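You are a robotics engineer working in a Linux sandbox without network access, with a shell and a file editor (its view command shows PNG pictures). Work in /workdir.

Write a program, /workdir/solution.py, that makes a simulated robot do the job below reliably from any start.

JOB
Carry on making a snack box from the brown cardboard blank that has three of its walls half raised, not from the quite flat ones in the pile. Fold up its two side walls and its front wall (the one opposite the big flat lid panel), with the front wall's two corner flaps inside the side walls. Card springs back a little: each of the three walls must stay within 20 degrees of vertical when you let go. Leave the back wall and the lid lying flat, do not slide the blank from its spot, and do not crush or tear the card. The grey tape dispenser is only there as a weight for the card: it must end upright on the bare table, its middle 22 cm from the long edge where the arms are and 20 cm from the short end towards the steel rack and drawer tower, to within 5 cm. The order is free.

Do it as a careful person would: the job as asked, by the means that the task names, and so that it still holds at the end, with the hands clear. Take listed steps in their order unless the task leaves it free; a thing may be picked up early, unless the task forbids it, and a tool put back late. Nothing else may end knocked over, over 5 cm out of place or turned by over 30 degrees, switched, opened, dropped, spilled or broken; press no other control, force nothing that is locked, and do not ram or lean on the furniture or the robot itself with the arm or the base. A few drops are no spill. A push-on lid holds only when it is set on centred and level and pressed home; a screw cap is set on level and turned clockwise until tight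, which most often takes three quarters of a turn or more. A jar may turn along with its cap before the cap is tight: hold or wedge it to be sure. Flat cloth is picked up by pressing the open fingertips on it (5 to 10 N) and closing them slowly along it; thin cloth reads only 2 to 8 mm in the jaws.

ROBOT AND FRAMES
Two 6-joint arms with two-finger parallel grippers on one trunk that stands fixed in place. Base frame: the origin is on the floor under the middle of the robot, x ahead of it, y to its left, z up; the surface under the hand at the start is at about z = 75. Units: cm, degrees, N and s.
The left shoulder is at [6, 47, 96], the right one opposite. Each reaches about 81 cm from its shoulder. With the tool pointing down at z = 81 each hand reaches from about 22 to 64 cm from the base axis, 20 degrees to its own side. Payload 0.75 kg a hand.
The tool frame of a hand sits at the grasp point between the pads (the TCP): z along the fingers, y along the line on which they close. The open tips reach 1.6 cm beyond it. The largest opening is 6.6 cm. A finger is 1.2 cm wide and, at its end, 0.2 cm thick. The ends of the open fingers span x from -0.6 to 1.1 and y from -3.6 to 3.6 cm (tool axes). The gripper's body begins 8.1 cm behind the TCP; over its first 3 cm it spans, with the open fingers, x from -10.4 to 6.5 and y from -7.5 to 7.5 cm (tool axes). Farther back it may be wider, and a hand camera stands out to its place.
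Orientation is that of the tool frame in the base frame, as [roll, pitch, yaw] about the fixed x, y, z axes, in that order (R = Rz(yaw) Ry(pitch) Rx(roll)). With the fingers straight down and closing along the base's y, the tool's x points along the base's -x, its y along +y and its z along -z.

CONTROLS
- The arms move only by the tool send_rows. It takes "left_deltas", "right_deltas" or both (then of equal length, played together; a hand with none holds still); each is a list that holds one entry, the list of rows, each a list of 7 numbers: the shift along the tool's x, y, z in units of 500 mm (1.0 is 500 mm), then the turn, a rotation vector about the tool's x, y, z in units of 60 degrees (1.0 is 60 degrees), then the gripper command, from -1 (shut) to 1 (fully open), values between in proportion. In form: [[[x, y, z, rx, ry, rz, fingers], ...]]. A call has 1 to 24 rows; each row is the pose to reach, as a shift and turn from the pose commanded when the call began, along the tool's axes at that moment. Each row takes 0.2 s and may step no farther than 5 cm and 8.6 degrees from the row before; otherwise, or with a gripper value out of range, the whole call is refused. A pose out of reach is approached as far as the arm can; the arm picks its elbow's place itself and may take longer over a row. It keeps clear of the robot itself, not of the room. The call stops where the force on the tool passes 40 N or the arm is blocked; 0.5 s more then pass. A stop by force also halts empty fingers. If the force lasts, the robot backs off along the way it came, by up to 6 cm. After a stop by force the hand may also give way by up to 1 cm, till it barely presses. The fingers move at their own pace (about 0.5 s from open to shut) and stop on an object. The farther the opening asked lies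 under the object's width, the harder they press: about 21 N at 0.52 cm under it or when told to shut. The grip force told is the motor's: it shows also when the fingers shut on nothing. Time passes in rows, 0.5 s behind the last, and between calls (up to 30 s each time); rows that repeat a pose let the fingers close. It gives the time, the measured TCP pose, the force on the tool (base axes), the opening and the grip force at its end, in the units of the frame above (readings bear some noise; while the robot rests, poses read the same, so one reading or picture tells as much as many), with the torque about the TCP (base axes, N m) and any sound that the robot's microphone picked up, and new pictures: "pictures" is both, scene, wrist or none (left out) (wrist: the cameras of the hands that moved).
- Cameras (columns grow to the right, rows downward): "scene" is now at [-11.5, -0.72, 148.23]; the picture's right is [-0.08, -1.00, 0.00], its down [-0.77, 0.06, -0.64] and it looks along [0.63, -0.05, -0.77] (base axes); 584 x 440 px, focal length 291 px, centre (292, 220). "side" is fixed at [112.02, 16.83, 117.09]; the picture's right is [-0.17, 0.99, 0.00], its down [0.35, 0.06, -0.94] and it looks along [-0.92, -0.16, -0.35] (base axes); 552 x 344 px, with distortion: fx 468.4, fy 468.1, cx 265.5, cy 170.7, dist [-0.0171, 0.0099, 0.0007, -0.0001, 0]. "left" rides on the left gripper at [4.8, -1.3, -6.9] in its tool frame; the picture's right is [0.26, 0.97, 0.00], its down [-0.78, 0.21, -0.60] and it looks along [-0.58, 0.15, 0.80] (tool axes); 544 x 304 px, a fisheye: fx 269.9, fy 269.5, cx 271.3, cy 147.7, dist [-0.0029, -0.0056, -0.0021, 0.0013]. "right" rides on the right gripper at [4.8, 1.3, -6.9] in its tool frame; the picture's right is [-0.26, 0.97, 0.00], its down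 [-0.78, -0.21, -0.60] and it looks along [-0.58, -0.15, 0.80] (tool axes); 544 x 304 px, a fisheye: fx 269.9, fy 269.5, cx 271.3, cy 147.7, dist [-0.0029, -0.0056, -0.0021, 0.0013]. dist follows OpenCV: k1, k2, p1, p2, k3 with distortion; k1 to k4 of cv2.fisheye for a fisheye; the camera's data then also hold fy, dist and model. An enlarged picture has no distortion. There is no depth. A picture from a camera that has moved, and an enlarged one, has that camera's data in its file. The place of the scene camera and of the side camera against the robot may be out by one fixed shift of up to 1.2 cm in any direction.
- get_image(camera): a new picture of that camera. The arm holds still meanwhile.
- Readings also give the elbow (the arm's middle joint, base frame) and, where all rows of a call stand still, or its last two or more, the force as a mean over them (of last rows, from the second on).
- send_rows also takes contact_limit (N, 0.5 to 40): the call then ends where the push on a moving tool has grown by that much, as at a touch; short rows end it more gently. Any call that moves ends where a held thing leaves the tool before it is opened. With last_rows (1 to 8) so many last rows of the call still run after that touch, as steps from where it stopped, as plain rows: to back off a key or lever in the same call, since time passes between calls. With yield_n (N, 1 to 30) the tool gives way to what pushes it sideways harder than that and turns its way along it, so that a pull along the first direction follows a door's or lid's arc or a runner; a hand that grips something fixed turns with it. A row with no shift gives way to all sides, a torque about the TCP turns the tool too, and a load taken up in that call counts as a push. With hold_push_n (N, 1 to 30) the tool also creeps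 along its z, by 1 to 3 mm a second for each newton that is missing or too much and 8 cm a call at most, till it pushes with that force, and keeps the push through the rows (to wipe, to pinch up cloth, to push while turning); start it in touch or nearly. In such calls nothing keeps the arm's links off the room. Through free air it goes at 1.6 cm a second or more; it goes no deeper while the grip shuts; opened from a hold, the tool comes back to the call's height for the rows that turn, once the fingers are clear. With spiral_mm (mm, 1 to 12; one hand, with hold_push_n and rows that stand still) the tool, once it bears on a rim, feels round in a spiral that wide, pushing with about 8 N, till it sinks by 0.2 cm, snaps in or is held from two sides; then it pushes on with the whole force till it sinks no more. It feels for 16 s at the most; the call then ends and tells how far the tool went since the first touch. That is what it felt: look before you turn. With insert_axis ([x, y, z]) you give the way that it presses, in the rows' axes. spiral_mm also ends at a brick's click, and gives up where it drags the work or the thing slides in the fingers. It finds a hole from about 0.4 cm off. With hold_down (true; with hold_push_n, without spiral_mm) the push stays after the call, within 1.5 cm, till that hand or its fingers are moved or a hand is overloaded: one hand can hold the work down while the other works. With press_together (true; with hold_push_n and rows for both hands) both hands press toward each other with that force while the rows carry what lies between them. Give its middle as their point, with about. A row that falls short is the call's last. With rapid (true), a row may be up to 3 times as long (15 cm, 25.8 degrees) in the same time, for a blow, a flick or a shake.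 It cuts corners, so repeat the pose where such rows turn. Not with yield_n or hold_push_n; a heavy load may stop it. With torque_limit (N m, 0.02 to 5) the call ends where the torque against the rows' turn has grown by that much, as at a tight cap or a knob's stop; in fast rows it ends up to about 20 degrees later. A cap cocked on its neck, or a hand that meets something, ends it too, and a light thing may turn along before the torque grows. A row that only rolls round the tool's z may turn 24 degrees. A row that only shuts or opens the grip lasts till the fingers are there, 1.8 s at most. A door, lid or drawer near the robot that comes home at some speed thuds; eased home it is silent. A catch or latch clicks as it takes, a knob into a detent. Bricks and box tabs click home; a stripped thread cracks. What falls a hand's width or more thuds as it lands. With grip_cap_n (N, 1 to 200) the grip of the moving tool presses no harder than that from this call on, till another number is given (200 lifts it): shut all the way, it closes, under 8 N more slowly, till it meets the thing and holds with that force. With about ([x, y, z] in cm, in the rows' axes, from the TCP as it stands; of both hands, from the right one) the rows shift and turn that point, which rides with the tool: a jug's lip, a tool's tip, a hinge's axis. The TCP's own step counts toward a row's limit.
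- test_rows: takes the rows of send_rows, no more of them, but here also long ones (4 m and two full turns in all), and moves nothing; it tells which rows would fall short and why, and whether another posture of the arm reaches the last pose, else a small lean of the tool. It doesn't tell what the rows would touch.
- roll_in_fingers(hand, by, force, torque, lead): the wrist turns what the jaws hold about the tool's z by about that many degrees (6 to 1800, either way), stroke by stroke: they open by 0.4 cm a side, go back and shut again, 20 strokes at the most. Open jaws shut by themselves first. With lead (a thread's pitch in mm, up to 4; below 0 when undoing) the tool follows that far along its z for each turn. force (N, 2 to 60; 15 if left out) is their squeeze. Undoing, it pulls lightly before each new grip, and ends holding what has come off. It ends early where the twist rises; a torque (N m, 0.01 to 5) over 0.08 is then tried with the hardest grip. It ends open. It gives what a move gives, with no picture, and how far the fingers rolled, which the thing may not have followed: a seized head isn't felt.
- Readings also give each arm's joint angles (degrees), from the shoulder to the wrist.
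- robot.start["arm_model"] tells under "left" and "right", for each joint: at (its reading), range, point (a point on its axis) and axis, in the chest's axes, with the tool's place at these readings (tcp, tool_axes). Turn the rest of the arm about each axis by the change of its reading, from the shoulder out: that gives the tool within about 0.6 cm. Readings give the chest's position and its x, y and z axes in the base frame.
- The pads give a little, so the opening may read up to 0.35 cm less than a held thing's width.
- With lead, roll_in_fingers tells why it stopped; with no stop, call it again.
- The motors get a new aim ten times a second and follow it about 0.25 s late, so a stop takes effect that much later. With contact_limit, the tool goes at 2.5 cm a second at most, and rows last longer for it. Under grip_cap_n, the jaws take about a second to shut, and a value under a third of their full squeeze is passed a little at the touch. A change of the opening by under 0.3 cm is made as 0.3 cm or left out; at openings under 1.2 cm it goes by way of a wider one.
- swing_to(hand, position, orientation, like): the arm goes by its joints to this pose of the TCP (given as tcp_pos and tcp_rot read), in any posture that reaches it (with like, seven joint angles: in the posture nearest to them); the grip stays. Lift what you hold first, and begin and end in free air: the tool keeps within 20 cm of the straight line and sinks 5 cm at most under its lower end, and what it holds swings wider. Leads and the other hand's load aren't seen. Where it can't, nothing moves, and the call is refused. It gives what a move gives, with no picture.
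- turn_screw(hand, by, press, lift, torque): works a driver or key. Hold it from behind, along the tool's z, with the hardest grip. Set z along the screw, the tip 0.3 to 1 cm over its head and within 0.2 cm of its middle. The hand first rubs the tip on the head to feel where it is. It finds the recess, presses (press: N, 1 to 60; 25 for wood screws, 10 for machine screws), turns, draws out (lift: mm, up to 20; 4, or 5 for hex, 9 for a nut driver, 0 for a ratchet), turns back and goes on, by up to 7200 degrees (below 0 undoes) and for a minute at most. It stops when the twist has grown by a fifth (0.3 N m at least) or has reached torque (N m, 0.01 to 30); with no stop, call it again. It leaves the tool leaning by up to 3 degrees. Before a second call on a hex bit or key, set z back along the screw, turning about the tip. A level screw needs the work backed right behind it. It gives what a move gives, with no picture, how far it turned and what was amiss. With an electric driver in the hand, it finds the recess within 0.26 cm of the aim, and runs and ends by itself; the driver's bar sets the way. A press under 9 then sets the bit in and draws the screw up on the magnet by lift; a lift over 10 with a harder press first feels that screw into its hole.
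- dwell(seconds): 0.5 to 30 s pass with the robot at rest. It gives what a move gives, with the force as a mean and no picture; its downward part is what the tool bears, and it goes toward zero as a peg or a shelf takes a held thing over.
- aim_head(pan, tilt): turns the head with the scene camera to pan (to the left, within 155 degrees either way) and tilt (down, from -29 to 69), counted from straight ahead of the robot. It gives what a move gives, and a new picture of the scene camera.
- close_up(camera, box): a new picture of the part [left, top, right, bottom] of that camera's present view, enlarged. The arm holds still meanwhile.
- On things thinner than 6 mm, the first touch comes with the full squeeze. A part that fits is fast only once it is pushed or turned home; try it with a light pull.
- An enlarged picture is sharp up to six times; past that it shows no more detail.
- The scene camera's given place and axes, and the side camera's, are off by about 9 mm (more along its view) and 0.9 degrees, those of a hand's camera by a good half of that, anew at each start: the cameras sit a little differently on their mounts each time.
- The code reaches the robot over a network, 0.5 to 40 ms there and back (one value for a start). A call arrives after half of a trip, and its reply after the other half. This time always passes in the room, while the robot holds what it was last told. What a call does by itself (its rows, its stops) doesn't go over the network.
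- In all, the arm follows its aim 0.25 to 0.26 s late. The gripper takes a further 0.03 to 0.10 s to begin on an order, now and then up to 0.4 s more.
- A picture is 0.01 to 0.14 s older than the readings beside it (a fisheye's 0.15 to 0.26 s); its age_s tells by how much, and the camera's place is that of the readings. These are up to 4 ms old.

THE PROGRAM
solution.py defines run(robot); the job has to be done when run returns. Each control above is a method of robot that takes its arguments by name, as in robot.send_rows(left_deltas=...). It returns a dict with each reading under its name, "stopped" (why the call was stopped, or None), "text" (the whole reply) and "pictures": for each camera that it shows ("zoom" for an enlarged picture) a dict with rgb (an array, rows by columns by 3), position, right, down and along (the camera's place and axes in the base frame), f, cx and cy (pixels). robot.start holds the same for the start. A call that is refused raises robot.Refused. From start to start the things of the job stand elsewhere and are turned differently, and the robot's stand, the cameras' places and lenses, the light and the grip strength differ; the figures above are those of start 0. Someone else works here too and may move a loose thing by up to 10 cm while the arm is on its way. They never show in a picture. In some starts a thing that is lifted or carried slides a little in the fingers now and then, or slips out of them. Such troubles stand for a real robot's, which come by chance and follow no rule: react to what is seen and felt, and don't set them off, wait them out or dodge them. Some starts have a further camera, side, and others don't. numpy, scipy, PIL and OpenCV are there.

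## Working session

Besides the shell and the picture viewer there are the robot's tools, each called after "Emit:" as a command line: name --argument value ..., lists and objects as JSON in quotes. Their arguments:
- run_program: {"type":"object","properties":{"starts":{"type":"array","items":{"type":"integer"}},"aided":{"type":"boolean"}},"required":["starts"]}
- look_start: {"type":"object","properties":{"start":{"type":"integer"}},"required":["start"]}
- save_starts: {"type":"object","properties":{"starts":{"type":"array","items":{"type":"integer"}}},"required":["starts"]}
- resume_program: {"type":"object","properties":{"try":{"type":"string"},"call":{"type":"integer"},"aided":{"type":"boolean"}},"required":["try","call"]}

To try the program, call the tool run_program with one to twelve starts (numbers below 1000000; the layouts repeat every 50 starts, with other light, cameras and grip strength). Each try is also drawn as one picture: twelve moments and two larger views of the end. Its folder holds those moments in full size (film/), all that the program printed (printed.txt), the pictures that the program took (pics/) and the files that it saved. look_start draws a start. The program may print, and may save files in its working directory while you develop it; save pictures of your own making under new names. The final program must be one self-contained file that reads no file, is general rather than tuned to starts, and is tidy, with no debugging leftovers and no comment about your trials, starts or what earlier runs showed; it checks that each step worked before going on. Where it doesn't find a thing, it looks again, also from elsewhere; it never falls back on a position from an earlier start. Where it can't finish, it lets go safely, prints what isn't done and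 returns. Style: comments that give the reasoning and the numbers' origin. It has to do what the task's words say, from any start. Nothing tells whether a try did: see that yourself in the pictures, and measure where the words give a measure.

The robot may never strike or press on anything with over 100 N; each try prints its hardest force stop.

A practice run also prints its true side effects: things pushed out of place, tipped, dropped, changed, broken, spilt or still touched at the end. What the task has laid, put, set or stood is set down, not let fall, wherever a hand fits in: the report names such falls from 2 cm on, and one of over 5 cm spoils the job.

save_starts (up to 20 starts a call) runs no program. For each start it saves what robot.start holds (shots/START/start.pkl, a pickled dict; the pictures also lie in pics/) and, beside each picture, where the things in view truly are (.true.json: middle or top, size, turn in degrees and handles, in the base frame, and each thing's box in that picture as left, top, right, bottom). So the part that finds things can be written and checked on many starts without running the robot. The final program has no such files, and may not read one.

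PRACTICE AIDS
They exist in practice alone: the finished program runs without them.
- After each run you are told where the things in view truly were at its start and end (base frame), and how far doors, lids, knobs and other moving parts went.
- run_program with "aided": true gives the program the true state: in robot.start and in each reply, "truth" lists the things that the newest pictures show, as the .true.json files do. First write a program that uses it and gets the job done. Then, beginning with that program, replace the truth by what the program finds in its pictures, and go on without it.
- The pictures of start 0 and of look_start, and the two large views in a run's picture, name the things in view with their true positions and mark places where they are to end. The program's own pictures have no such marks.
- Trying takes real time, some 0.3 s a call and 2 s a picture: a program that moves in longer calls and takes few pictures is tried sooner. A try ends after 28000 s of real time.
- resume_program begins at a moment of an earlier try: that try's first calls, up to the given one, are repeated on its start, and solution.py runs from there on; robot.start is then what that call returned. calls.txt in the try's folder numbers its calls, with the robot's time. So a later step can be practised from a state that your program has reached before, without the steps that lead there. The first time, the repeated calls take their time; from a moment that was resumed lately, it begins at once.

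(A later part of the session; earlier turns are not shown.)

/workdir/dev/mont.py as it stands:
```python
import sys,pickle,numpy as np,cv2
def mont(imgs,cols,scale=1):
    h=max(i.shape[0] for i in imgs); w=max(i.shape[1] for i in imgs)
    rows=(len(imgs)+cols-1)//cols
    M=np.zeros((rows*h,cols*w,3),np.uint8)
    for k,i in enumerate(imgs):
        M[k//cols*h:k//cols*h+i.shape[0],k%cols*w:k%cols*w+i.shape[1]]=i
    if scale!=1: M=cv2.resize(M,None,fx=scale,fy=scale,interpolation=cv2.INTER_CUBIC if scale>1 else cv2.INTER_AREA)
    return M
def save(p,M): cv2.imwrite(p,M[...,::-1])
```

View /workdir/view/a.png

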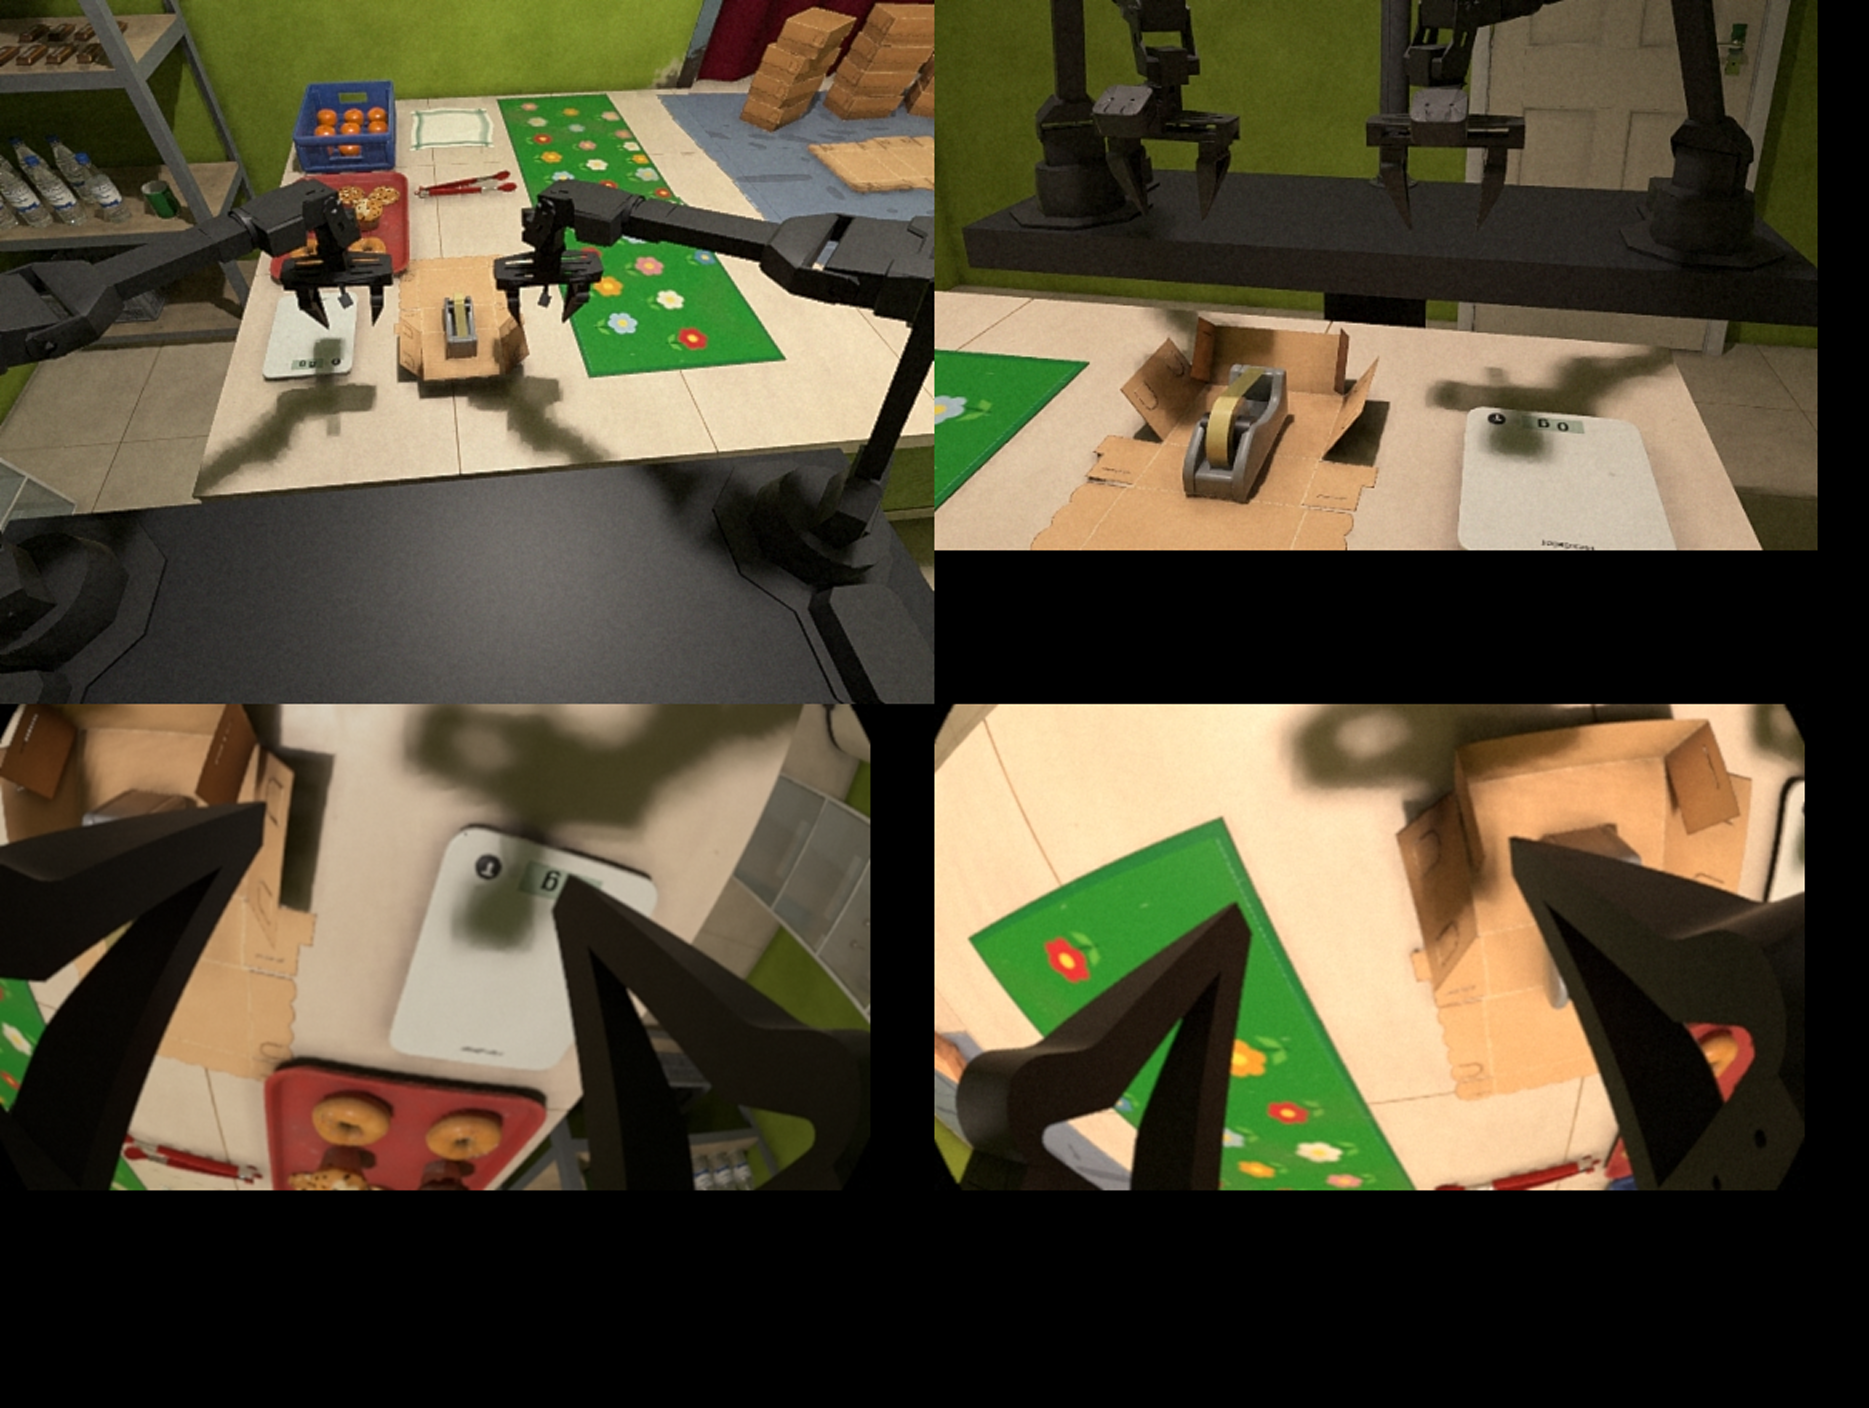

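View /workdir/view/b.png

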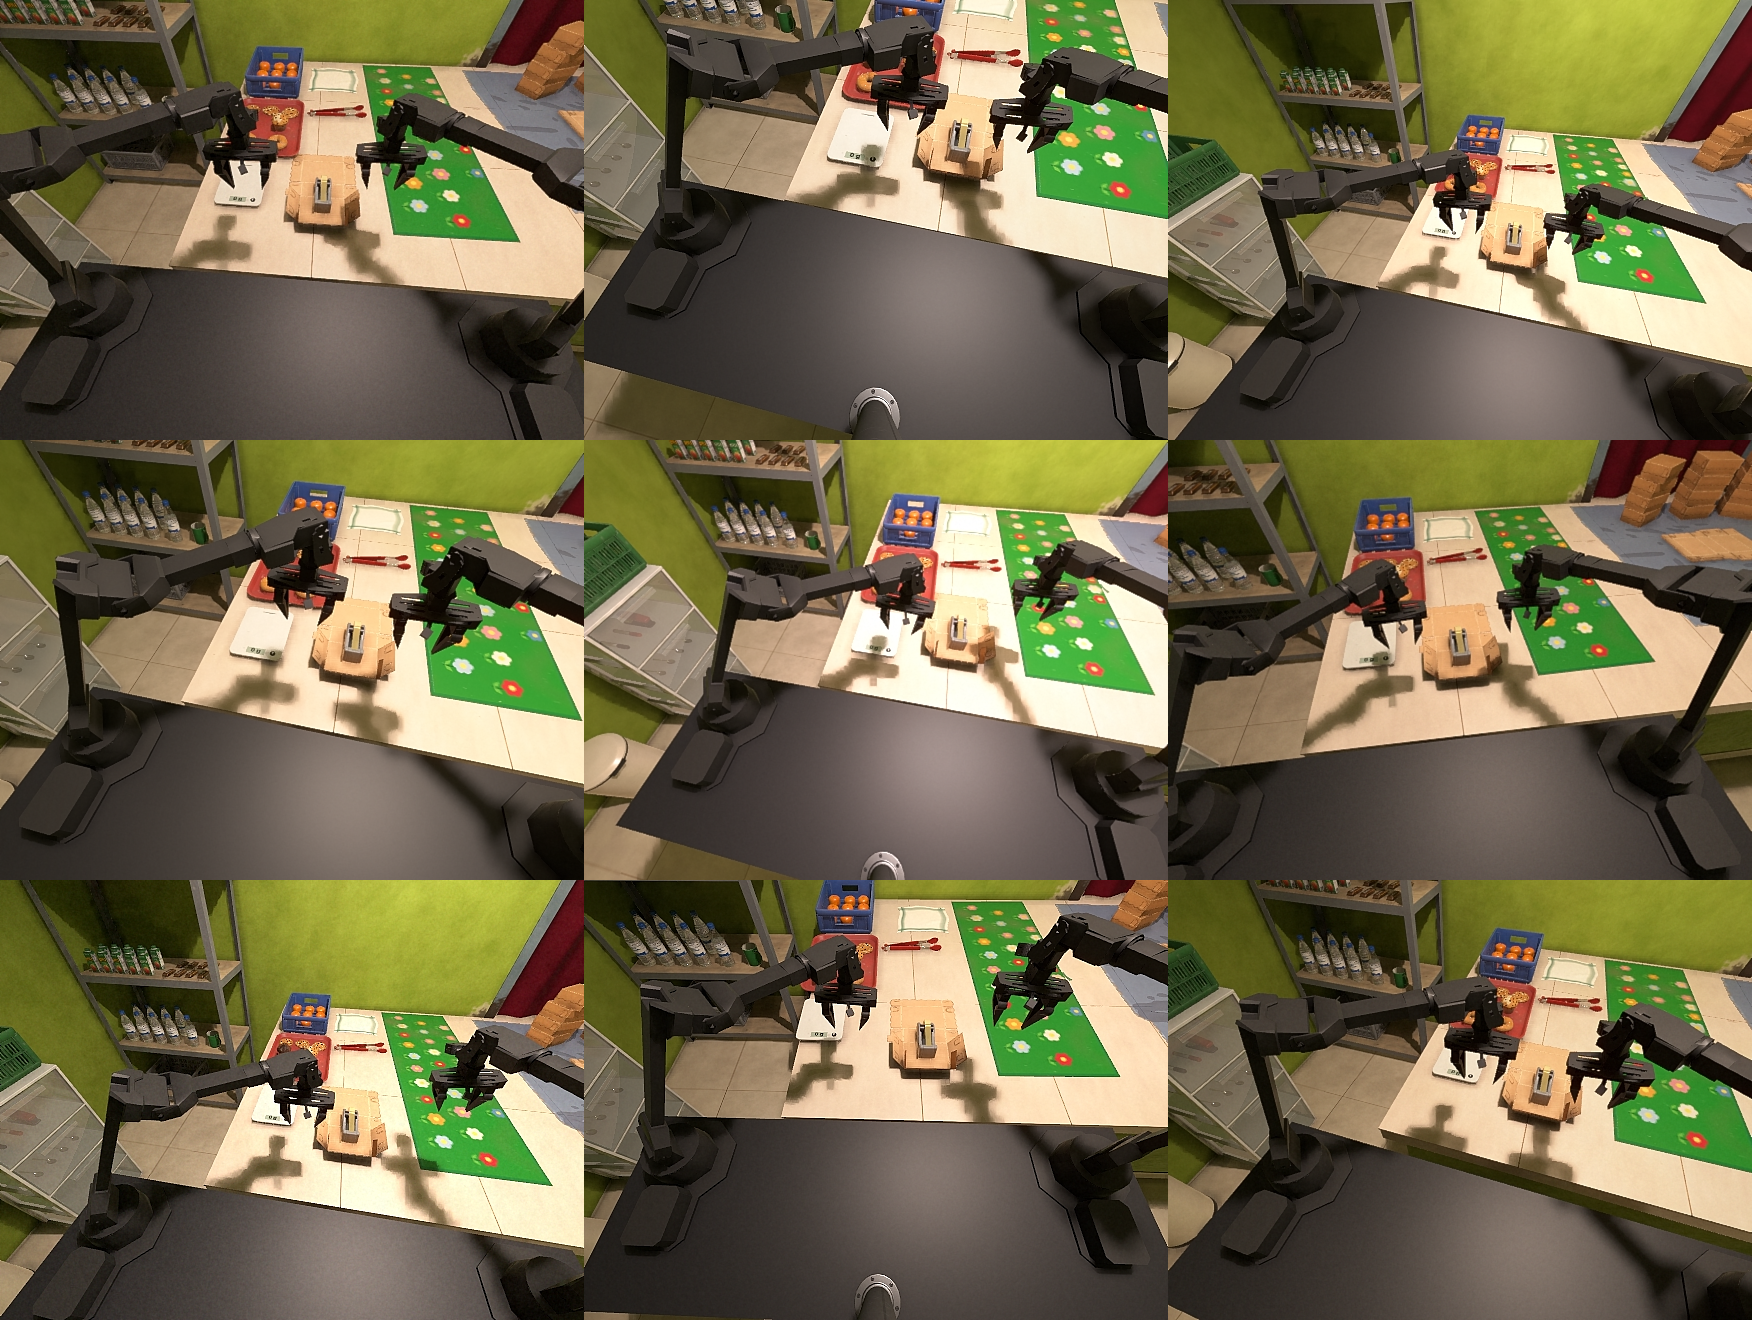

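Emit:
look_start --start 5

```text
time_s: 0.0
left_tcp_pos: [34.99, 5.18, 95.83]
left_tcp_rot: [179.3, -0.5, 179.9]
left_force: [0.5, -1.6, -0.5]
left_wrist_torque: [0.02, 0.03, -0.02]
left_finger_gap: 6.6
left_grip_force: 0.1
left_joint angles: [55.2, 32.9, 0.0, 61.2, 0.1, 86.8, 55.1]
left_elbow: [18.09, 29.51, 117.99]
right_tcp_pos: [47.34, -30.96, 95.99]
right_tcp_rot: [-179.8, -0.6, -179.9]
right_force: [0.5, -0.7, 0.0]
right_wrist_torque: [0.0, 0.05, 0.0]
right_finger_gap: 6.6
right_grip_force: 0.2
right_joint angles: [21.2, 18.8, 0.0, 83.7, 0.1, 78.2, 21.0]
right_elbow: [20.29, -41.51, 122.49]
chest position: [0.01, -0.01, 96.02]
chest axes: [[1.0, -0.0002, 0.0], [0.0002, 1.0, 0.0], [0.0, 0.0, 1.0]]
head pan, tilt: [10.7, 55.9]
pictures: runs/002_start5/pics/000_scene.png, runs/002_start5/pics/000_right.png, runs/002_start5/pics/000_left.png, runs/002_start5/pics/000_side.png
```

Emit:
save_starts --starts '[20,21,22,23,24,25,26,27,28,29,30,31,32,33,34,35,36,37,38,39]'

```text
shots/20: start.pkl, pics/000_scene.true.json, pics/000_right.true.json, pics/000_left.true.json, pics/000_side.true.json
shots/21: start.pkl, pics/000_scene.true.json, pics/000_right.true.json, pics/000_left.true.json, pics/000_side.true.json
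shots/22: start.pkl, pics/000_scene.true.json, pics/000_right.true.json, pics/000_left.true.json, pics/000_side.true.json
shots/23: start.pkl, pics/000_scene.true.json, pics/000_right.true.json, pics/000_left.true.json, pics/000_side.true.json
shots/24: start.pkl, pics/000_scene.true.json, pics/000_right.true.json, pics/000_left.true.json, pics/000_side.true.json
shots/25: start.pkl, pics/000_scene.true.json, pics/000_right.true.json, pics/000_left.true.json, pics/000_side.true.json
shots/26: start.pkl, pics/000_scene.true.json, pics/000_right.true.json, pics/000_left.true.json, pics/000_side.true.json
shots/27: start.pkl, pics/000_scene.true.json, pics/000_right.true.json, pics/000_left.true.json, pics/000_side.true.json
shots/28: start.pkl, pics/000_scene.true.json, pics/000_right.true.json, pics/000_left.true.json, pics/000_side.true.json
shots/29: start.pkl, pics/000_scene.true.json, pics/000_right.true.json, pics/000_left.true.json, pics/000_side.true.json
shots/30: start.pkl, pics/000_scene.true.json, pics/000_right.true.json, pics/000_left.true.json, pics/000_side.true.json
shots/31: start.pkl, pics/000_scene.true.json, pics/000_right.true.json, pics/000_left.true.json, pics/000_side.true.json
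shots/32: start.pkl, pics/000_scene.true.json, pics/000_right.true.json, pics/000_left.true.json, pics/000_side.true.json
shots/33: start.pkl, pics/000_scene.true.json, pics/000_right.true.json, pics/000_left.true.json, pics/000_side.true.json
shots/34: start.pkl, pics/000_scene.true.json, pics/000_right.true.json, pics/000_left.true.json, pics/000_side.true.json
shots/35: start.pkl, pics/000_scene.true.json, pics/000_right.true.json, pics/000_left.true.json, pics/000_side.true.json
shots/36: start.pkl, pics/000_scene.true.json, pics/000_right.true.json, pics/000_left.true.json, pics/000_side.true.json
shots/37: start.pkl, pics/000_scene.true.json, pics/000_right.true.json, pics/000_left.true.json, pics/000_side.true.json
shots/38: start.pkl, pics/000_scene.true.json, pics/000_right.true.json, pics/000_left.true.json, pics/000_side.true.json
shots/39: start.pkl, pics/000_scene.true.json, pics/000_right.true.json, pics/000_left.true.json, pics/000_side.true.json
```

Emit:
save_starts --starts '[40,41,42,43,44,45,46,47,48,49,50,51,52,53,54,55,105,155,100,102]'

```text
shots/40: start.pkl, pics/000_scene.true.json, pics/000_right.true.json, pics/000_left.true.json, pics/000_side.true.json
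shots/41: start.pkl, pics/000_scene.true.json, pics/000_right.true.json, pics/000_left.true.json, pics/000_side.true.json
shots/42: start.pkl, pics/000_scene.true.json, pics/000_right.true.json, pics/000_left.true.json, pics/000_side.true.json
shots/43: start.pkl, pics/000_scene.true.json, pics/000_right.true.json, pics/000_left.true.json, pics/000_side.true.json
shots/44: start.pkl, pics/000_scene.true.json, pics/000_right.true.json, pics/000_left.true.json, pics/000_side.true.json
shots/45: start.pkl, pics/000_scene.true.json, pics/000_right.true.json, pics/000_left.true.json, pics/000_side.true.json
shots/46: start.pkl, pics/000_scene.true.json, pics/000_right.true.json, pics/000_left.true.json, pics/000_side.true.json
shots/47: start.pkl, pics/000_scene.true.json, pics/000_right.true.json, pics/000_left.true.json, pics/000_side.true.json
shots/48: start.pkl, pics/000_scene.true.json, pics/000_right.true.json, pics/000_left.true.json, pics/000_side.true.json
shots/49: start.pkl, pics/000_scene.true.json, pics/000_right.true.json, pics/000_left.true.json, pics/000_side.true.json
shots/50: start.pkl, pics/000_scene.true.json, pics/000_right.true.json, pics/000_left.true.json, pics/000_side.true.json
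shots/51: start.pkl, pics/000_scene.true.json, pics/000_right.true.json, pics/000_left.true.json, pics/000_side.true.json
shots/52: start.pkl, pics/000_scene.true.json, pics/000_right.true.json, pics/000_left.true.json, pics/000_side.true.json
shots/53: start.pkl, pics/000_scene.true.json, pics/000_right.true.json, pics/000_left.true.json, pics/000_side.true.json
shots/54: start.pkl, pics/000_scene.true.json, pics/000_right.true.json, pics/000_left.true.json, pics/000_side.true.json
shots/55: start.pkl, pics/000_scene.true.json, pics/000_right.true.json, pics/000_left.true.json, pics/000_side.true.json
shots/105: start.pkl, pics/000_scene.true.json, pics/000_right.true.json, pics/000_left.true.json, pics/000_side.true.json
shots/155: start.pkl, pics/000_scene.true.json, pics/000_right.true.json, pics/000_left.true.json, pics/000_side.true.json
shots/100: start.pkl, pics/000_scene.true.json, pics/000_right.true.json, pics/000_left.true.json, pics/000_side.true.json
shots/102: start.pkl, pics/000_scene.true.json, pics/000_right.true.json, pics/000_left.true.json, pics/000_side.true.json
```

View /workdir/runs/002_start5/pics/000_scene.png

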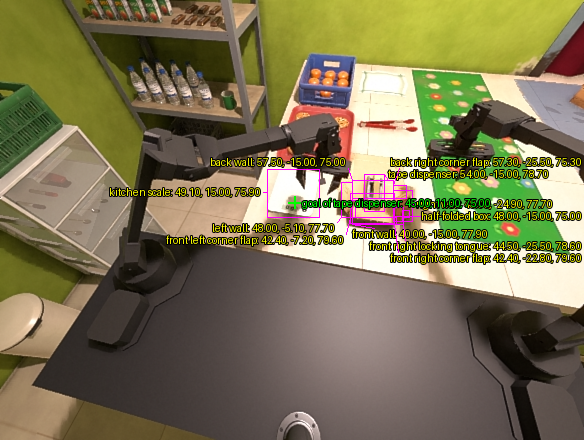

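View /workdir/runs/002_start5/pics/000_side.png

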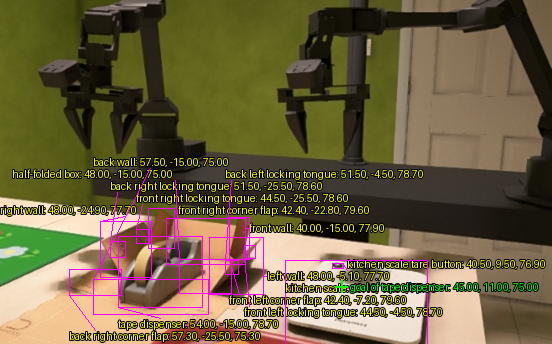

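```bash
cd /workdir; cat > dev/data.py <<'E'
import pickle,json,os,numpy as np
def load(i):
    s=pickle.load(open(f'/workdir/shots/{i}/start.pkl','rb'))
    T={}
    for c in s['pictures']:
        for t in json.load(open(f'/workdir/shots/{i}/pics/000_{c}.true.json'))['things']: T[t['name']]=t
    return s,T
ALL=sorted(int(d) for d in os.listdir('/workdir/shots'))
E
python3 -c "
import sys; sys.path.insert(0,'dev')
from data import *
names=set()
for i in ALL:
    s,T=load(i); names|=set(T)
    b=T['half-folded box']; d=T['tape dispenser']; k=T.get('kitchen scale'); f=T['packing table\'s front']
    c=np.array(b['centre'])
    print(i,'side' in s['pictures'],b['centre'],b['yaw'],'disp',np.round(d['centre']-c,1),d['yaw'],'tab',np.round(f['top']-c,1),'scale',None if k is None else (np.round(k['centre']-c,1),k['yaw']), s['pictures']['scene']['position'],s['pictures']['scene']['f'],s['pictures']['scene']['rgb'].shape, s['pictures']['left']['f'])
print(names)
"
```

```text
0 True [48.0, -5.0, 75.0] 180.0 disp [6.  0.  3.7] 0.0 tab [-10.  12.   0.] scale (array([ 7.2, 30. ,  0.9]), -90.0) [-11.5   -0.72 148.23] 291.3 (440, 584, 3) 269.9
1 True [48.0, -5.0, 75.0] 180.0 disp [6.  0.  3.7] 0.0 tab [-10.  12.   0.] scale None [-11.81   0.74 147.85] 263.0 (440, 584, 3) 269.9
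2 True [48.0, -10.0, 75.0] 180.0 disp [6.  0.  3.7] 0.0 tab [-10.  12.   0.] scale (array([ 1.3, 30. ,  0.9]), -90.0) [-13.3    1.67 146.52] 294.2 (440, 584, 3) 269.9
3 True [48.0, -5.0, 75.0] -180.0 disp [6.  0.  3.7] 0.0 tab [-10.  12.   0.] scale None [-10.86   2.11 149.43] 230.0 (440, 584, 3) 269.9
4 True [48.0, -5.0, 75.0] -180.0 disp [6.  0.  3.7] 0.0 tab [-10.  12.   0.] scale (array([ 4. , 30. ,  0.9]), -90.0) [-12.     1.88 147.83] 284.3 (440, 584, 3) 269.9
5 True [48.0, -15.0, 75.0] 180.0 disp [6.  0.  3.7] 0.0 tab [-10.  12.   0.] scale (array([ 1.1, 30. ,  0.9]), -90.0) [-12.33   1.58 147.4 ] 241.5 (440, 584, 3) 269.9
6 True [48.0, -10.0, 75.0] -180.0 disp [6.  0.  3.7] 0.0 tab [-10.  12.   0.] scale (array([12.1, 30. ,  0.9]), -90.0) [-11.51  -1.22 148.29] 287.6 (440, 584, 3) 269.9
7 True [48.0, -10.0, 75.0] -180.0 disp [6.  0.  3.7] 0.0 tab [-10.  12.   0.] scale None [-10.85   1.8  149.36] 245.0 (440, 584, 3) 269.9
8 True [48.0, -15.0, 75.0] 180.0 disp [6.  0.  3.7] 0.0 tab [-10.  12.   0.] scale (array([16. , 38.6,  0.9]), -90.0) [-12.74   0.18 146.86] 261.8 (440, 584, 3) 269.9
9 True [53.0, -5.0, 75.0] -180.0 disp [6.  0.  3.7] 0.0 tab [-10.  12.   0.] scale None [-11.86   2.85 148.31] 287.5 (440, 584, 3) 269.9
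10 True [48.0, -10.0, 75.0] 180.0 disp [6.  0.  3.7] 0.0 tab [-10.  12.   0.] scale None [-12.94   2.08 146.93] 248.9 (440, 584, 3) 269.9
11 True [48.0, -15.0, 75.0] 180.0 disp [6.  0.  3.7] 0.0 tab [-10.  12.   0.] scale None [-11.31  -0.64 148.48] 232.2 (440, 584, 3) 269.9
12 True [48.0, -5.0, 75.0] 180.0 disp [6.  0.  3.7] 0.0 tab [-10.  12.   0.] scale (array([ 9.8, 30. ,  0.9]), -90.0) [-12.56   2.27 147.34] 288.2 (440, 584, 3) 269.9
13 True [48.0, -5.0, 75.0] 180.0 disp [6.  0.  3.7] 0.0 tab [-10.  12.   0.] scale (array([16. , 37.1,  0.9]), -90.0) [-11.78  -0.27 147.86] 275.1 (440, 584, 3) 269.9
14 True [48.0, -10.0, 75.0] -180.0 disp [6.  0.  3.7] 0.0 tab [-10.  12.   0.] scale None [-12.94   2.5  147.04] 232.5 (440, 584, 3) 269.9
15 True [48.0, -15.0, 75.0] 180.0 disp [6.  0.  3.7] 0.0 tab [-10.  12.   0.] scale (array([ 5.9, 30. ,  0.9]), -90.0) [-13.59   1.71 146.31] 217.9 (440, 584, 3) 269.9
16 True [53.0, -15.0, 75.0] 180.0 disp [6.  0.  3.7] 0.0 tab [-10.  12.   0.] scale (array([ 2.7, 30. ,  0.9]), -90.0) [-11.95  -2.58 148.1 ] 234.4 (440, 584, 3) 269.9
17 True [48.0, -10.0, 75.0] -180.0 disp [6.  0.  3.7] 0.0 tab [-10.  12.   0.] scale None [-1.0690e+01 -4.0000e-02  1.4936e+02] 282.5 (440, 584, 3) 269.9
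18 True [48.0, -10.0, 75.0] 180.0 disp [6.  0.  3.7] 0.0 tab [-10.  12.   0.] scale (array([ 5.6, 30. ,  0.9]), -90.0) [-10.96  -1.6  149.13] 236.9 (440, 584, 3) 269.9
19 True [48.0, -5.0, 75.0] -180.0 disp [6.  0.  3.7] 0.0 tab [-10.  12.   0.] scale (array([ 5.8, 30. ,  0.9]), -90.0) [-12.92   0.51 146.72] 237.9 (440, 584, 3) 269.9
20 True [53.0, -15.0, 75.0] -180.0 disp [6.  0.  3.7] 0.0 tab [-10.  12.   0.] scale (array([ 8. , 30. ,  0.9]), -90.0) [-12.26  -1.8  147.53] 257.5 (440, 584, 3) 269.9
21 True [48.0, -5.0, 75.0] 180.0 disp [6.  0.  3.7] 0.0 tab [-10.  12.   0.] scale (array([ 6.4, 30. ,  0.9]), -90.0) [-1.1700e+01  1.2000e-01  1.4795e+02] 253.1 (440, 584, 3) 269.9
22 True [48.0, -5.0, 75.0] 180.0 disp [6.  0.  3.7] 0.0 tab [-10.  12.   0.] scale (array([ 7.4, 30. ,  0.9]), -90.0) [-11.42   2.46 148.72] 229.6 (440, 584, 3) 269.9
23 True [48.0, -10.0, 75.0] 180.0 disp [6.  0.  3.7] 0.0 tab [-10.  12.   0.] scale (array([ 3.2, 30. ,  0.9]), -90.0) [-11.94  -2.22 147.99] 231.4 (440, 584, 3) 269.9
24 True [53.0, -5.0, 75.0] 180.0 disp [6.  0.  3.7] 0.0 tab [-10.  12.   0.] scale (array([ 2.9, 30. ,  0.9]), -90.0) [-1.1760e+01 -5.0000e-02  1.4787e+02] 224.5 (440, 584, 3) 269.9
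25 True [48.0, -10.0, 75.0] 180.0 disp [6.  0.  3.7] 0.0 tab [-10.  12.   0.] scale (array([ 0.3, 30. ,  0.9]), -90.0) [-11.98   2.05 147.9 ] 293.3 (440, 584, 3) 269.9
26 True [48.0, -5.0, 75.0] 180.0 disp [6.  0.  3.7] 0.0 tab [-10.  12.   0.] scale None [-13.46   2.23 146.52] 257.0 (440, 584, 3) 269.9
27 True [48.0, -15.0, 75.0] -180.0 disp [6.  0.  3.7] 0.0 tab [-10.  12.   0.] scale (array([ 6.6, 30. ,  0.9]), -90.0) [-10.84   0.36 149.13] 258.1 (440, 584, 3) 269.9
28 True [48.0, -10.0, 75.0] -180.0 disp [6.  0.  3.7] 0.0 tab [-10.  12.   0.] scale (array([ 5.8, 30. ,  0.9]), -90.0) [-13.3    1.9  146.58] 274.1 (440, 584, 3) 269.9
29 True [48.0, -15.0, 75.0] 180.0 disp [6.  0.  3.7] 0.0 tab [-10.  12.   0.] scale (array([ 1.7, 30. ,  0.9]), -90.0) [-10.76  -1.31 149.39] 248.1 (440, 584, 3) 269.9
30 True [48.0, -10.0, 75.0] 180.0 disp [6.  0.  3.7] 0.0 tab [-10.  12.   0.] scale None [-11.73  -0.4  147.93] 249.8 (440, 584, 3) 269.9
31 True [48.0, -10.0, 75.0] 180.0 disp [6.  0.  3.7] 0.0 tab [-10.  12.   0.] scale (array([ 5.5, 30. ,  0.9]), -90.0) [-12.32   0.72 147.3 ] 270.9 (440, 584, 3) 269.9
32 True [53.0, -10.0, 75.0] -180.0 disp [6.  0.  3.7] 0.0 tab [-10.  12.   0.] scale None [-10.54  -1.59 149.82] 255.9 (440, 584, 3) 269.9
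33 True [48.0, -10.0, 75.0] -180.0 disp [6.  0.  3.7] 0.0 tab [-10.  12.   0.] scale None [-12.53  -1.14 147.13] 269.7 (440, 584, 3) 269.9
34 True [48.0, -10.0, 75.0] -180.0 disp [6.  0.  3.7] 0.0 tab [-10.  12.   0.] scale None [-13.15   1.57 146.63] 265.8 (440, 584, 3) 269.9
35 True [53.0, -10.0, 75.0] 180.0 disp [6.  0.  3.7] 0.0 tab [-10.  12.   0.] scale (array([10.9, 30. ,  0.9]), -90.0) [-11.04   2.7  149.39] 251.9 (440, 584, 3) 269.9
36 True [48.0, -10.0, 75.0] -180.0 disp [6.  0.  3.7] 0.0 tab [-10.  12.   0.] scale (array([ 8.2, 30. ,  0.9]), -90.0) [-11.48  -0.73 148.25] 275.1 (440, 584, 3) 269.9
37 True [48.0, -10.0, 75.0] 180.0 disp [6.  0.  3.7] 0.0 tab [-10.  12.   0.] scale None [-13.13   1.1  146.58] 242.9 (440, 584, 3) 269.9
38 True [48.0, -5.0, 75.0] -180.0 disp [6.  0.  3.7] 0.0 tab [-10.  12.   0.] scale (array([ 3.7, 30. ,  0.9]), -90.0) [-13.75   1.95 146.23] 222.9 (440, 584, 3) 269.9
39 True [48.0, -10.0, 75.0] 180.0 disp [6.  0.  3.7] 0.0 tab [-10.  12.   0.] scale (array([16. , 36.3,  0.9]), -90.0) [-11.6   -0.95 148.13] 223.4 (440, 584, 3) 269.9
40 True [48.0, -10.0, 75.0] 180.0 disp [6.  0.  3.7] 0.0 tab [-10.  12.   0.] scale None [-10.69   1.32 149.5 ] 243.6 (440, 584, 3) 269.9
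41 True [48.0, -10.0, 75.0] 180.0 disp [6.  0.  3.7] 0.0 tab [-10.  12.   0.] scale (array([ 5.2, 30. ,  0.9]), -90.0) [-11.12   2.62 149.22] 240.5 (440, 584, 3) 269.9
42 True [48.0, -10.0, 75.0] 180.0 disp [6.  0.  3.7] 0.0 tab [-10.  12.   0.] scale (array([ 7.6, 30. ,  0.9]), -90.0) [-11.62   0.79 148.09] 268.4 (440, 584, 3) 269.9
43 True [48.0, -5.0, 75.0] -180.0 disp [6.  0.  3.7] 0.0 tab [-10.  12.   0.] scale None [-12.2    2.11 147.68] 252.6 (440, 584, 3) 269.9
44 True [48.0, -5.0, 75.0] 180.0 disp [6.  0.  3.7] 0.0 tab [-10.  12.   0.] scale None [-12.82   0.78 146.83] 260.5 (440, 584, 3) 269.9
45 True [48.0, -10.0, 75.0] 180.0 disp [6.  0.  3.7] 0.0 tab [-10.  12.   0.] scale (array([ 7.3, 30. ,  0.9]), -90.0) [-1.1920e+01  4.0000e-02  1.4769e+02] 229.1 (440, 584, 3) 269.9
46 True [53.0, -15.0, 75.0] 180.0 disp [6.  0.  3.7] 0.0 tab [-10.  12.   0.] scale None [-12.4   -1.36 147.31] 272.2 (440, 584, 3) 269.9
47 True [48.0, -15.0, 75.0] 180.0 disp [6.  0.  3.7] 0.0 tab [-10.  12.   0.] scale (array([ 4.8, 30. ,  0.9]), -90.0) [-10.77   1.44 149.38] 223.9 (440, 584, 3) 269.9
48 True [48.0, -15.0, 75.0] 180.0 disp [6.  0.  3.7] 0.0 tab [-10.  12.   0.] scale None [-11.8    1.65 148.02] 235.9 (440, 584, 3) 269.9
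49 True [48.0, -15.0, 75.0] -180.0 disp [6.  0.  3.7] 0.0 tab [-10.  12.   0.] scale None [-11.58  -0.57 148.12] 292.2 (440, 584, 3) 269.9
50 True [48.0, -5.0, 75.0] -180.0 disp [6.  0.  3.7] 0.0 tab [-10.  12.   0.] scale (array([ 7.2, 30. ,  0.9]), -90.0) [-11.68   0.65 148.  ] 254.4 (440, 584, 3) 269.9
51 True [48.0, -5.0, 75.0] 180.0 disp [6.  0.  3.7] 0.0 tab [-10.  12.   0.] scale None [-12.83   1.94 146.99] 248.4 (440, 584, 3) 269.9
52 True [48.0, -10.0, 75.0] 180.0 disp [6.  0.  3.7] 0.0 tab [-10.  12.   0.] scale (array([ 1.3, 30. ,  0.9]), -90.0) [-12.9    1.25 146.81] 249.4 (440, 584, 3) 269.9
53 True [48.0, -5.0, 75.0] 180.0 disp [6.  0.  3.7] 0.0 tab [-10.  12.   0.] scale (array([11.9, 30. ,  0.9]), -90.0) [-12.1    2.24 147.81] 227.9 (440, 584, 3) 269.9
54 True [48.0, -5.0, 75.0] 180.0 disp [6.  0.  3.7] 0.0 tab [-10.  12.   0.] scale None [-10.93   0.56 149.  ] 267.3 (440, 584, 3) 269.9
55 True [48.0, -15.0, 75.0] 180.0 disp [6.  0.  3.7] 0.0 tab [-10.  12.   0.] scale (array([ 1.1, 30. ,  0.9]), -90.0) [-11.97  -2.4  148.02] 258.3 (440, 584, 3) 269.9
100 True [48.0, -5.0, 75.0] -180.0 disp [6.  0.  3.7] 0.0 tab [-10.  12.   0.] scale (array([ 7.2, 30. ,  0.9]), -90.0) [-1.1990e+01 -1.2000e-01  1.4762e+02] 250.6 (440, 584, 3) 269.9
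102 True [48.0, -10.0, 75.0] 180.0 disp [6.  0.  3.7] 0.0 tab [-10.  12.   0.] scale (array([ 1.3, 30. ,  0.9]), -90.0) [-11.41   0.86 148.36] 243.0 (440, 584, 3) 269.9
105 True [48.0, -15.0, 75.0] 180.0 disp [6.  0.  3.7] 0.0 tab [-10.  12.   0.] scale (array([ 1.1, 30. ,  0.9]), -90.0) [-12.     1.04 147.68] 268.0 (440, 584, 3) 269.9
155 True [48.0, -15.0, 75.0] 180.0 disp [6.  0.  3.7] 0.0 tab [-10.  12.   0.] scale (array([ 1.1, 30. ,  0.9]), -90.0) [-11.34  -0.92 148.47] 285.3 (440, 584, 3) 269.9
{'back left locking tongue', 'lid right locking tongue', 'left wall', "packing table's front", 'right wall', 'right lid skirt', 'tape dispenser', 'half-folded box', 'back wall', 'front right corner flap', 'front left locking tongue', 'front wall', 'kitchen scale tare button', 'back right locking tongue', 'front left corner flap', 'kitchen scale', 'front right locking tongue', 'back left corner flap', 'back right corner flap'}
```

```bash
cd /workdir; cat > dev/explib.py <<'E'
import numpy as np, pickle, cv2
from scipy.spatial.transform import Rotation as Rot, Slerp
def RM(rpy): return Rot.from_euler('xyz',rpy,degrees=True).as_matrix()
DOWN=RM([180,0,180])
def Rz(a): return Rot.from_euler('z',a,degrees=True).as_matrix()
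def Ry(a): return Rot.from_euler('y',a,degrees=True).as_matrix()
def Rx(a): return Rot.from_euler('x',a,degrees=True).as_matrix()
class B:
    def __init__(s,robot):
        s.r=robot; s.last=robot.start; s.g={h:(1.0 if robot.start[h+'_finger_gap']>6 else -1.0) for h in('left','right')}; s.log=[]
    def pose(s,h): return np.array(s.last[h+'_tcp_pos']),RM(s.last[h+'_tcp_rot'])
    def upd(s,r):
        if 'left_tcp_pos' in r: s.last=r
        return r
    def move(s,step=3.0,**kw):
        T={h:kw.pop(h) for h in('left','right') if h in kw}
        n=1; D={}
        for h,t in T.items():
            p,R=s.pose(h); tp=p if t[0] is None else np.array(t[0],float); tR=R if len(t)<2 or t[1] is None else t[1]
            if len(t)>2: s.g[h]=t[2]
            d=R.T@(tp-p); w=Rot.from_matrix(R.T@tR).as_rotvec(degrees=True)
            D[h]=(d,w); n=max(n,int(np.ceil(np.linalg.norm(d)/step)),int(np.ceil(np.linalg.norm(w)/8)))
        n=min(max(n,2),24)
        for h,(d,w) in D.items():
            kw[h+'_deltas']=[[[*map(float,d*k/n/50),*map(float,w*k/n/60),s.g[h]] for k in range(1,n+1)]]
        r=s.upd(s.r.send_rows(**kw))
        for h in T: print('mv',h,None if T[h][0] is None else np.round(T[h][0],1),'->',r[h+'_tcp_pos'],r[h+'_tcp_rot'],'F',r[h+'_force'],'gap',r[h+'_finger_gap'],r['stopped'])
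        return r
    def keep(s,name,r):
        pickle.dump({'reply':r,'last':{k:v for k,v in s.last.items() if k!='pictures'}},open(name+'.pkl','wb'))
        return r
    def img(s,cam,name): return s.keep(name,s.r.get_image(camera=cam))
    def zoom(s,cam,box,name): return s.keep(name,s.r.close_up(camera=cam,box=[int(b) for b in box]))
def proj(c,P):
    d=np.array(P,float)-c['position']
    return np.array([c['cx']+c['f']*(d@c['right'])/(d@c['along']),c['cy']+c['f']*(d@c['down'])/(d@c['along'])])
def angles(r):
    return {t['name'].replace('corner ','').replace('locking ',''):t['now'] for t in (r.get('truth') or []) if 'now' in t} if isinstance(r.get('truth'),list) else r.get('truth')
E
cat > dev/e1.py <<'E'
def run(robot):
    b=B(robot)
    print(type(robot.start.get('truth')))
    b.move(left=([35,35,105],DOWN),right=([35,-40,105],DOWN))
    r=b.keep('head',robot.aim_head(pan=5,tilt=50)); print(r['text'])
    c=r['pictures']['scene']
    u,v=proj(c,[52,-5,77])
    r=b.zoom('scene',[u-60,v-50,u+60,v+40],'z_box'); print(r['text'], r.keys()); z=r['pictures']['zoom']; print({k:(x if k!='rgb' else x.shape) for k,x in z.items()})
    u,v=proj(c,[50,12,75])
    b.zoom('scene',[u-130,v-90,u+130,v+105],'z_wide')
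    b.zoom('side',[90,170,300,340],'z_side')
    b.zoom('side',[145,220,240,320],'z_side2')
    b.move(left=([45,0,100],DOWN,-1)); b.img('left','l1')
    b.move(left=([36,-5,92],DOWN,1)); b.img('left','l2')
    b.zoom('left',[100,0,400,200],'l2z')
    b.move(left=([52,-5,90],DOWN,1)); b.img('left','l3')
    b.img('side','s3')
    b.move(left=([52,10,90],Rz(-90)@DOWN,1)); b.img('left','l4')
    b.zoom('left',[120,0,420,220],'l4z')
    b.move(left=([52,16,84],Rz(-90)@DOWN,1)); b.img('left','l5')
    b.zoom('left',[120,60,420,260],'l5z')
    b.img('side','s5')
    b.move(left=([52,16,100],Rz(-90)@DOWN,1))
E
cat dev/explib.py dev/e1.py > solution.py
```

```text
(no output)
```

Emit:
run_program --starts '[0]' --aided true

```text
start 0: the program ran to its end; ended at 14 s after 22 calls; force stops 0; side effects: none; picture: runs/005_start0/film.png
truly, at the start (base frame, cm): left wall middle [48.0, 4.9, 77.7], turned to 55.2 degrees (shut 90.0, open 0.0); right wall middle [48.0, -14.9, 77.7], turned to 54.9 degrees (shut 90.0, open 0.0); front wall middle [40.0, -5.0, 77.9], turned to 55.2 degrees (shut 90.0, open 0.0); tape dispenser middle [54.0, -5.0, 78.7], turned 0.0 degrees; packing table's front top [38.0, 7.0, 75.0], turned -90.0 degrees; front right corner flap middle [42.4, -12.8, 79.6], turned to 90.0 degrees (shut 90.0, open 0.0); front right locking tongue middle [44.5, -15.5, 78.6], turned to -0.0 degrees (shut 25.0, open 0.0); front left locking tongue middle [44.5, 5.5, 78.7], turned to -0.0 degrees (shut 25.0, open 0.0); front left corner flap middle [42.4, 2.8, 79.6], turned to 90.0 degrees (shut 90.0, open 0.0); back right locking tongue middle [51.5, -15.5, 78.6], turned to -0.0 degrees (shut 25.0, open 0.0); kitchen scale tare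 button middle [46.6, 19.5, 76.9], slid to -0.0 (shut 0.0, open 0.2); back left locking tongue middle [51.5, 5.5, 78.7], turned to -0.0 degrees (shut 25.0, open 0.0); half-folded box middle [48.0, -5.0, 75.0], turned 180.0 degrees; back right corner flap middle [57.3, -15.5, 75.3], turned to 4.7 degrees (shut 90.0, open 0.0); kitchen scale middle [55.2, 25.0, 75.9], turned -90.0 degrees; back left corner flap middle [57.3, 5.5, 75.0], turned to 0.0 degrees (shut 90.0, open 0.0)
truly, at the end (base frame, cm): left wall middle [48.0, 4.9, 77.7], turned to 55.2 degrees (shut 90.0, open 0.0); right wall middle [48.0, -14.9, 77.7], turned to 54.9 degrees (shut 90.0, open 0.0); front wall middle [40.0, -5.0, 77.9], turned to 55.2 degrees (shut 90.0, open 0.0); tape dispenser middle [54.0, -5.0, 78.7], turned 0.0 degrees; packing table's front top [38.0, 7.0, 75.0], turned -90.0 degrees; kitchen scale tare button middle [46.6, 19.5, 76.9], slid to -0.0 (shut 0.0, open 0.2); back left locking tongue middle [51.5, 5.5, 78.7], turned to -0.0 degrees (shut 25.0, open 0.0); front left locking tongue middle [44.5, 5.5, 78.7], turned to -0.0 degrees (shut 25.0, open 0.0); kitchen scale middle [55.2, 25.0, 75.9], turned -90.0 degrees; front left corner flap middle [42.4, 2.8, 79.6], turned to 90.0 degrees (shut 90.0, open 0.0); back left corner flap middle [57.3, 5.5, 75.0], turned to 0.0 degrees (shut 90.0, open 0.0); left lid skirt middle [66.7, 5.5, 75.1], turned to 0.0 degrees (shut 90.0, open 0.0); half-folded box middle [48.0, -5.0, 75.0], turned 180.0 degrees; back wall middle [57.5, -5.0, 75.0], turned to 0.0 degrees (shut 90.0, open 0.0); lid left locking tongue middle [71.4, 5.6, 75.1], turned to -0.0 degrees (shut 11.0, open 0.0); front right locking tongue middle [44.5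, -15.5, 78.6], turned to -0.0 degrees (shut 25.0, open 0.0)
truly, parts that move: left wall turns from 90 (shut) to 0 (open) degrees: 55.2 at the start, 55.2 to 55.2 on the way, 55.2 at the end; right wall turns from 90 (shut) to 0 (open) degrees: 54.9 at the start, 54.9 to 54.9 on the way, 54.9 at the end; front wall turns from 90 (shut) to 0 (open) degrees: 55.2 at the start, 55.2 to 55.2 on the way, 55.2 at the end; front right corner flap turns from 90 (shut) to 0 (open) degrees: 90 at the start, 90 to 90 on the way, 90 at the end; front right locking tongue turns from 25 (shut) to 0 (open) degrees: -0 at the start, -0 to -0 on the way, -0 at the end; front left locking tongue turns from 25 (shut) to 0 (open) degrees: -0 at the start, -0 to -0 on the way, -0 at the end; front left corner flap turns from 90 (shut) to 0 (open) degrees: 90 at the start, 90 to 90 on the way, 90 at the end; back right locking tongue turns from 25 (shut) to 0 (open) degrees: -0 at the start, -0 to -0 on the way, -0 at the end
<class 'list'>
mv left [ 35  35 105] -> [35.48, 34.79, 104.7] [-179.9, -0.4, -179.8] F [14.0, -6.4, 2.9] gap 6.61 None
mv right [ 35 -40 105] -> [35.36, -39.69, 104.57] [179.7, -0.5, 179.9] F [12.8, 3.2, 2.7] gap 6.61 None
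time_s: 3.5
left_tcp_pos: [35.38, 34.88, 104.63]
left_tcp_rot: [-179.9, -0.5, -179.8]
left_force: [14.1, -6.8, 3.6]
left_wrist_torque: [-0.03, -0.36, 0.04]
left_finger_gap: 6.61
left_grip_force: 0.1
left_joint angles: [22.2, -7.5, 0.0, 101.1, 0.3, 86.8, 22.3]
left_elbow: [7.9, 46.21, 126.52]
right_tcp_pos: [35.35, -39.78, 104.61]
right_tcp_rot: [179.7, -0.6, 179.9]
right_force: [11.5, 4.2, 2.7]
right_wrist_torque: [0.03, -0.39, 0.0]
right_finger_gap: 6.61
right_grip_force: 0.1
right_joint angles: [13.5, -10.4, 0.0, 104.2, 0.5, 86.7, 13.6]
right_elbow: [6.39, -46.9, 126.61]
chest position: [0.0, -0.0, 96.01]
chest axes: [[1.0, 0.0, 0.0], [0.0, 1.0, 0.0], [0.0, 0.0, 1.0]]
head pan, tilt: [5.0, 50.1]
4.87 times; it has an f, cx and cy of its own dict_keys(['stopped', 'text', '4.87 times; it has an f, cx and cy of its own', 'truth', 'pictures'])
{'position': array([-11.45,   0.81, 148.3 ]), 'right': array([ 0.0872, -0.9962,  0.    ]), 'down': array([-0.7641, -0.0669, -0.6416]), 'along': array([ 0.6392,  0.0559, -0.767 ]), 'f': 1417.5, 'cx': 126.5, 'cy': 283.3, 'age_s': 0.045, 'rgb': (440, 584, 3)}
mv left [ 45   0 100] -> [42.93, 6.16, 101.47] [-179.9, 0.4, 179.7] F [-7.0, 7.5, -1.0] gap 0.0 None
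mv left [36 -5 92] -> [39.72, 1.37, 97.61] [-179.9, 0.5, 179.9] F [-1.4, 2.4, 3.9] gap 6.61 None
mv left [52 -5 90] -> [39.85, 1.2, 97.4] [-179.6, 0.7, 179.9] F [-0.6, 1.3, 4.4] gap 6.61 None
mv left [52 10 90] -> [51.81, 10.12, 89.41] [-179.6, -0.2, 90.3] F [-15.0, 12.2, 0.3] gap 6.61 None
mv left [52 16 84] -> [51.9, 15.91, 82.22] [-178.6, -0.9, 90.0] F [24.9, -17.3, -4.7] gap 6.61 None
mv left [ 52  16 100] -> [51.52, 16.33, 101.79] [178.7, 1.0, 90.0] F [-5.9, 3.2, 0.3] gap 6.61 None
```

```bash
cd /workdir; ls runs/005_start0 runs/005_start0/pics; cat runs/005_start0/calls.txt | cut -c1-200 | head -30; python3 -c "
import sys,glob; sys.path.insert(0,'dev')
from mont import *
import os
d=os.path.dirname(glob.glob('runs/005_start0/**/z_box.pkl',recursive=True)[0])
def g(n): return list(pickle.load(open(f'{d}/{n}.pkl','rb'))['reply']['pictures'].values())[0]['rgb']
save('view/a.png',mont([g(n) for n in ['z_box','z_wide','z_side','z_side2']],2,1.5))
save('view/b.png',mont([g(n) for n in ['l1','l2','l4','l4z','l5','l5z','s3','s5']],2,1.2))
"
```

```text
runs/005_start0:
calls.txt
film
film.png
head.pkl
l1.pkl
l2.pkl
l2z.pkl
l3.pkl
l4.pkl
l4z.pkl
l5.pkl
l5z.pkl
pics
printed.txt
s3.pkl
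s5.pkl
solution.py
z_box.pkl
z_side.pkl
z_side2.pkl
z_wide.pkl

runs/005_start0/pics:
000_left.json
000_left.png
000_right.json
000_right.png
000_scene.json
000_scene.png
000_side.json
000_side.png
002_scene.json
002_scene.png
003_zoom.json
003_zoom.png
004_zoom.json
004_zoom.png
005_zoom.json
005_zoom.png
006_zoom.json
006_zoom.png
008_left.json
008_left.png
010_left.json
010_left.png
011_zoom.json
011_zoom.png
013_left.json
013_left.png
014_side.json
014_side.png
017_left.json
017_left.png
018_zoom.json
018_zoom.png
020_left.json
020_left.png
021_zoom.json
021_zoom.png
022_side.json
022_side.png
1 2.4 s send_rows
2 3.5 s aim_head
3 3.5 s close_up
4 3.6 s close_up
5 3.6 s close_up
6 3.6 s close_up
7 6.4 s send_rows
8 6.5 s get_image
9 7.6 s send_rows
10 7.6 s get_image
11 7.6 s close_up
12 8.4 s send_rows
13 8.4 s get_image
14 8.4 s get_image
15 11.3 s send_rows
16 11.3 s get_image
17 11.4 s close_up
18 12.5 s send_rows
19 12.5 s get_image
20 12.6 s close_up
21 12.6 s get_image
22 14.4 s send_rows
```

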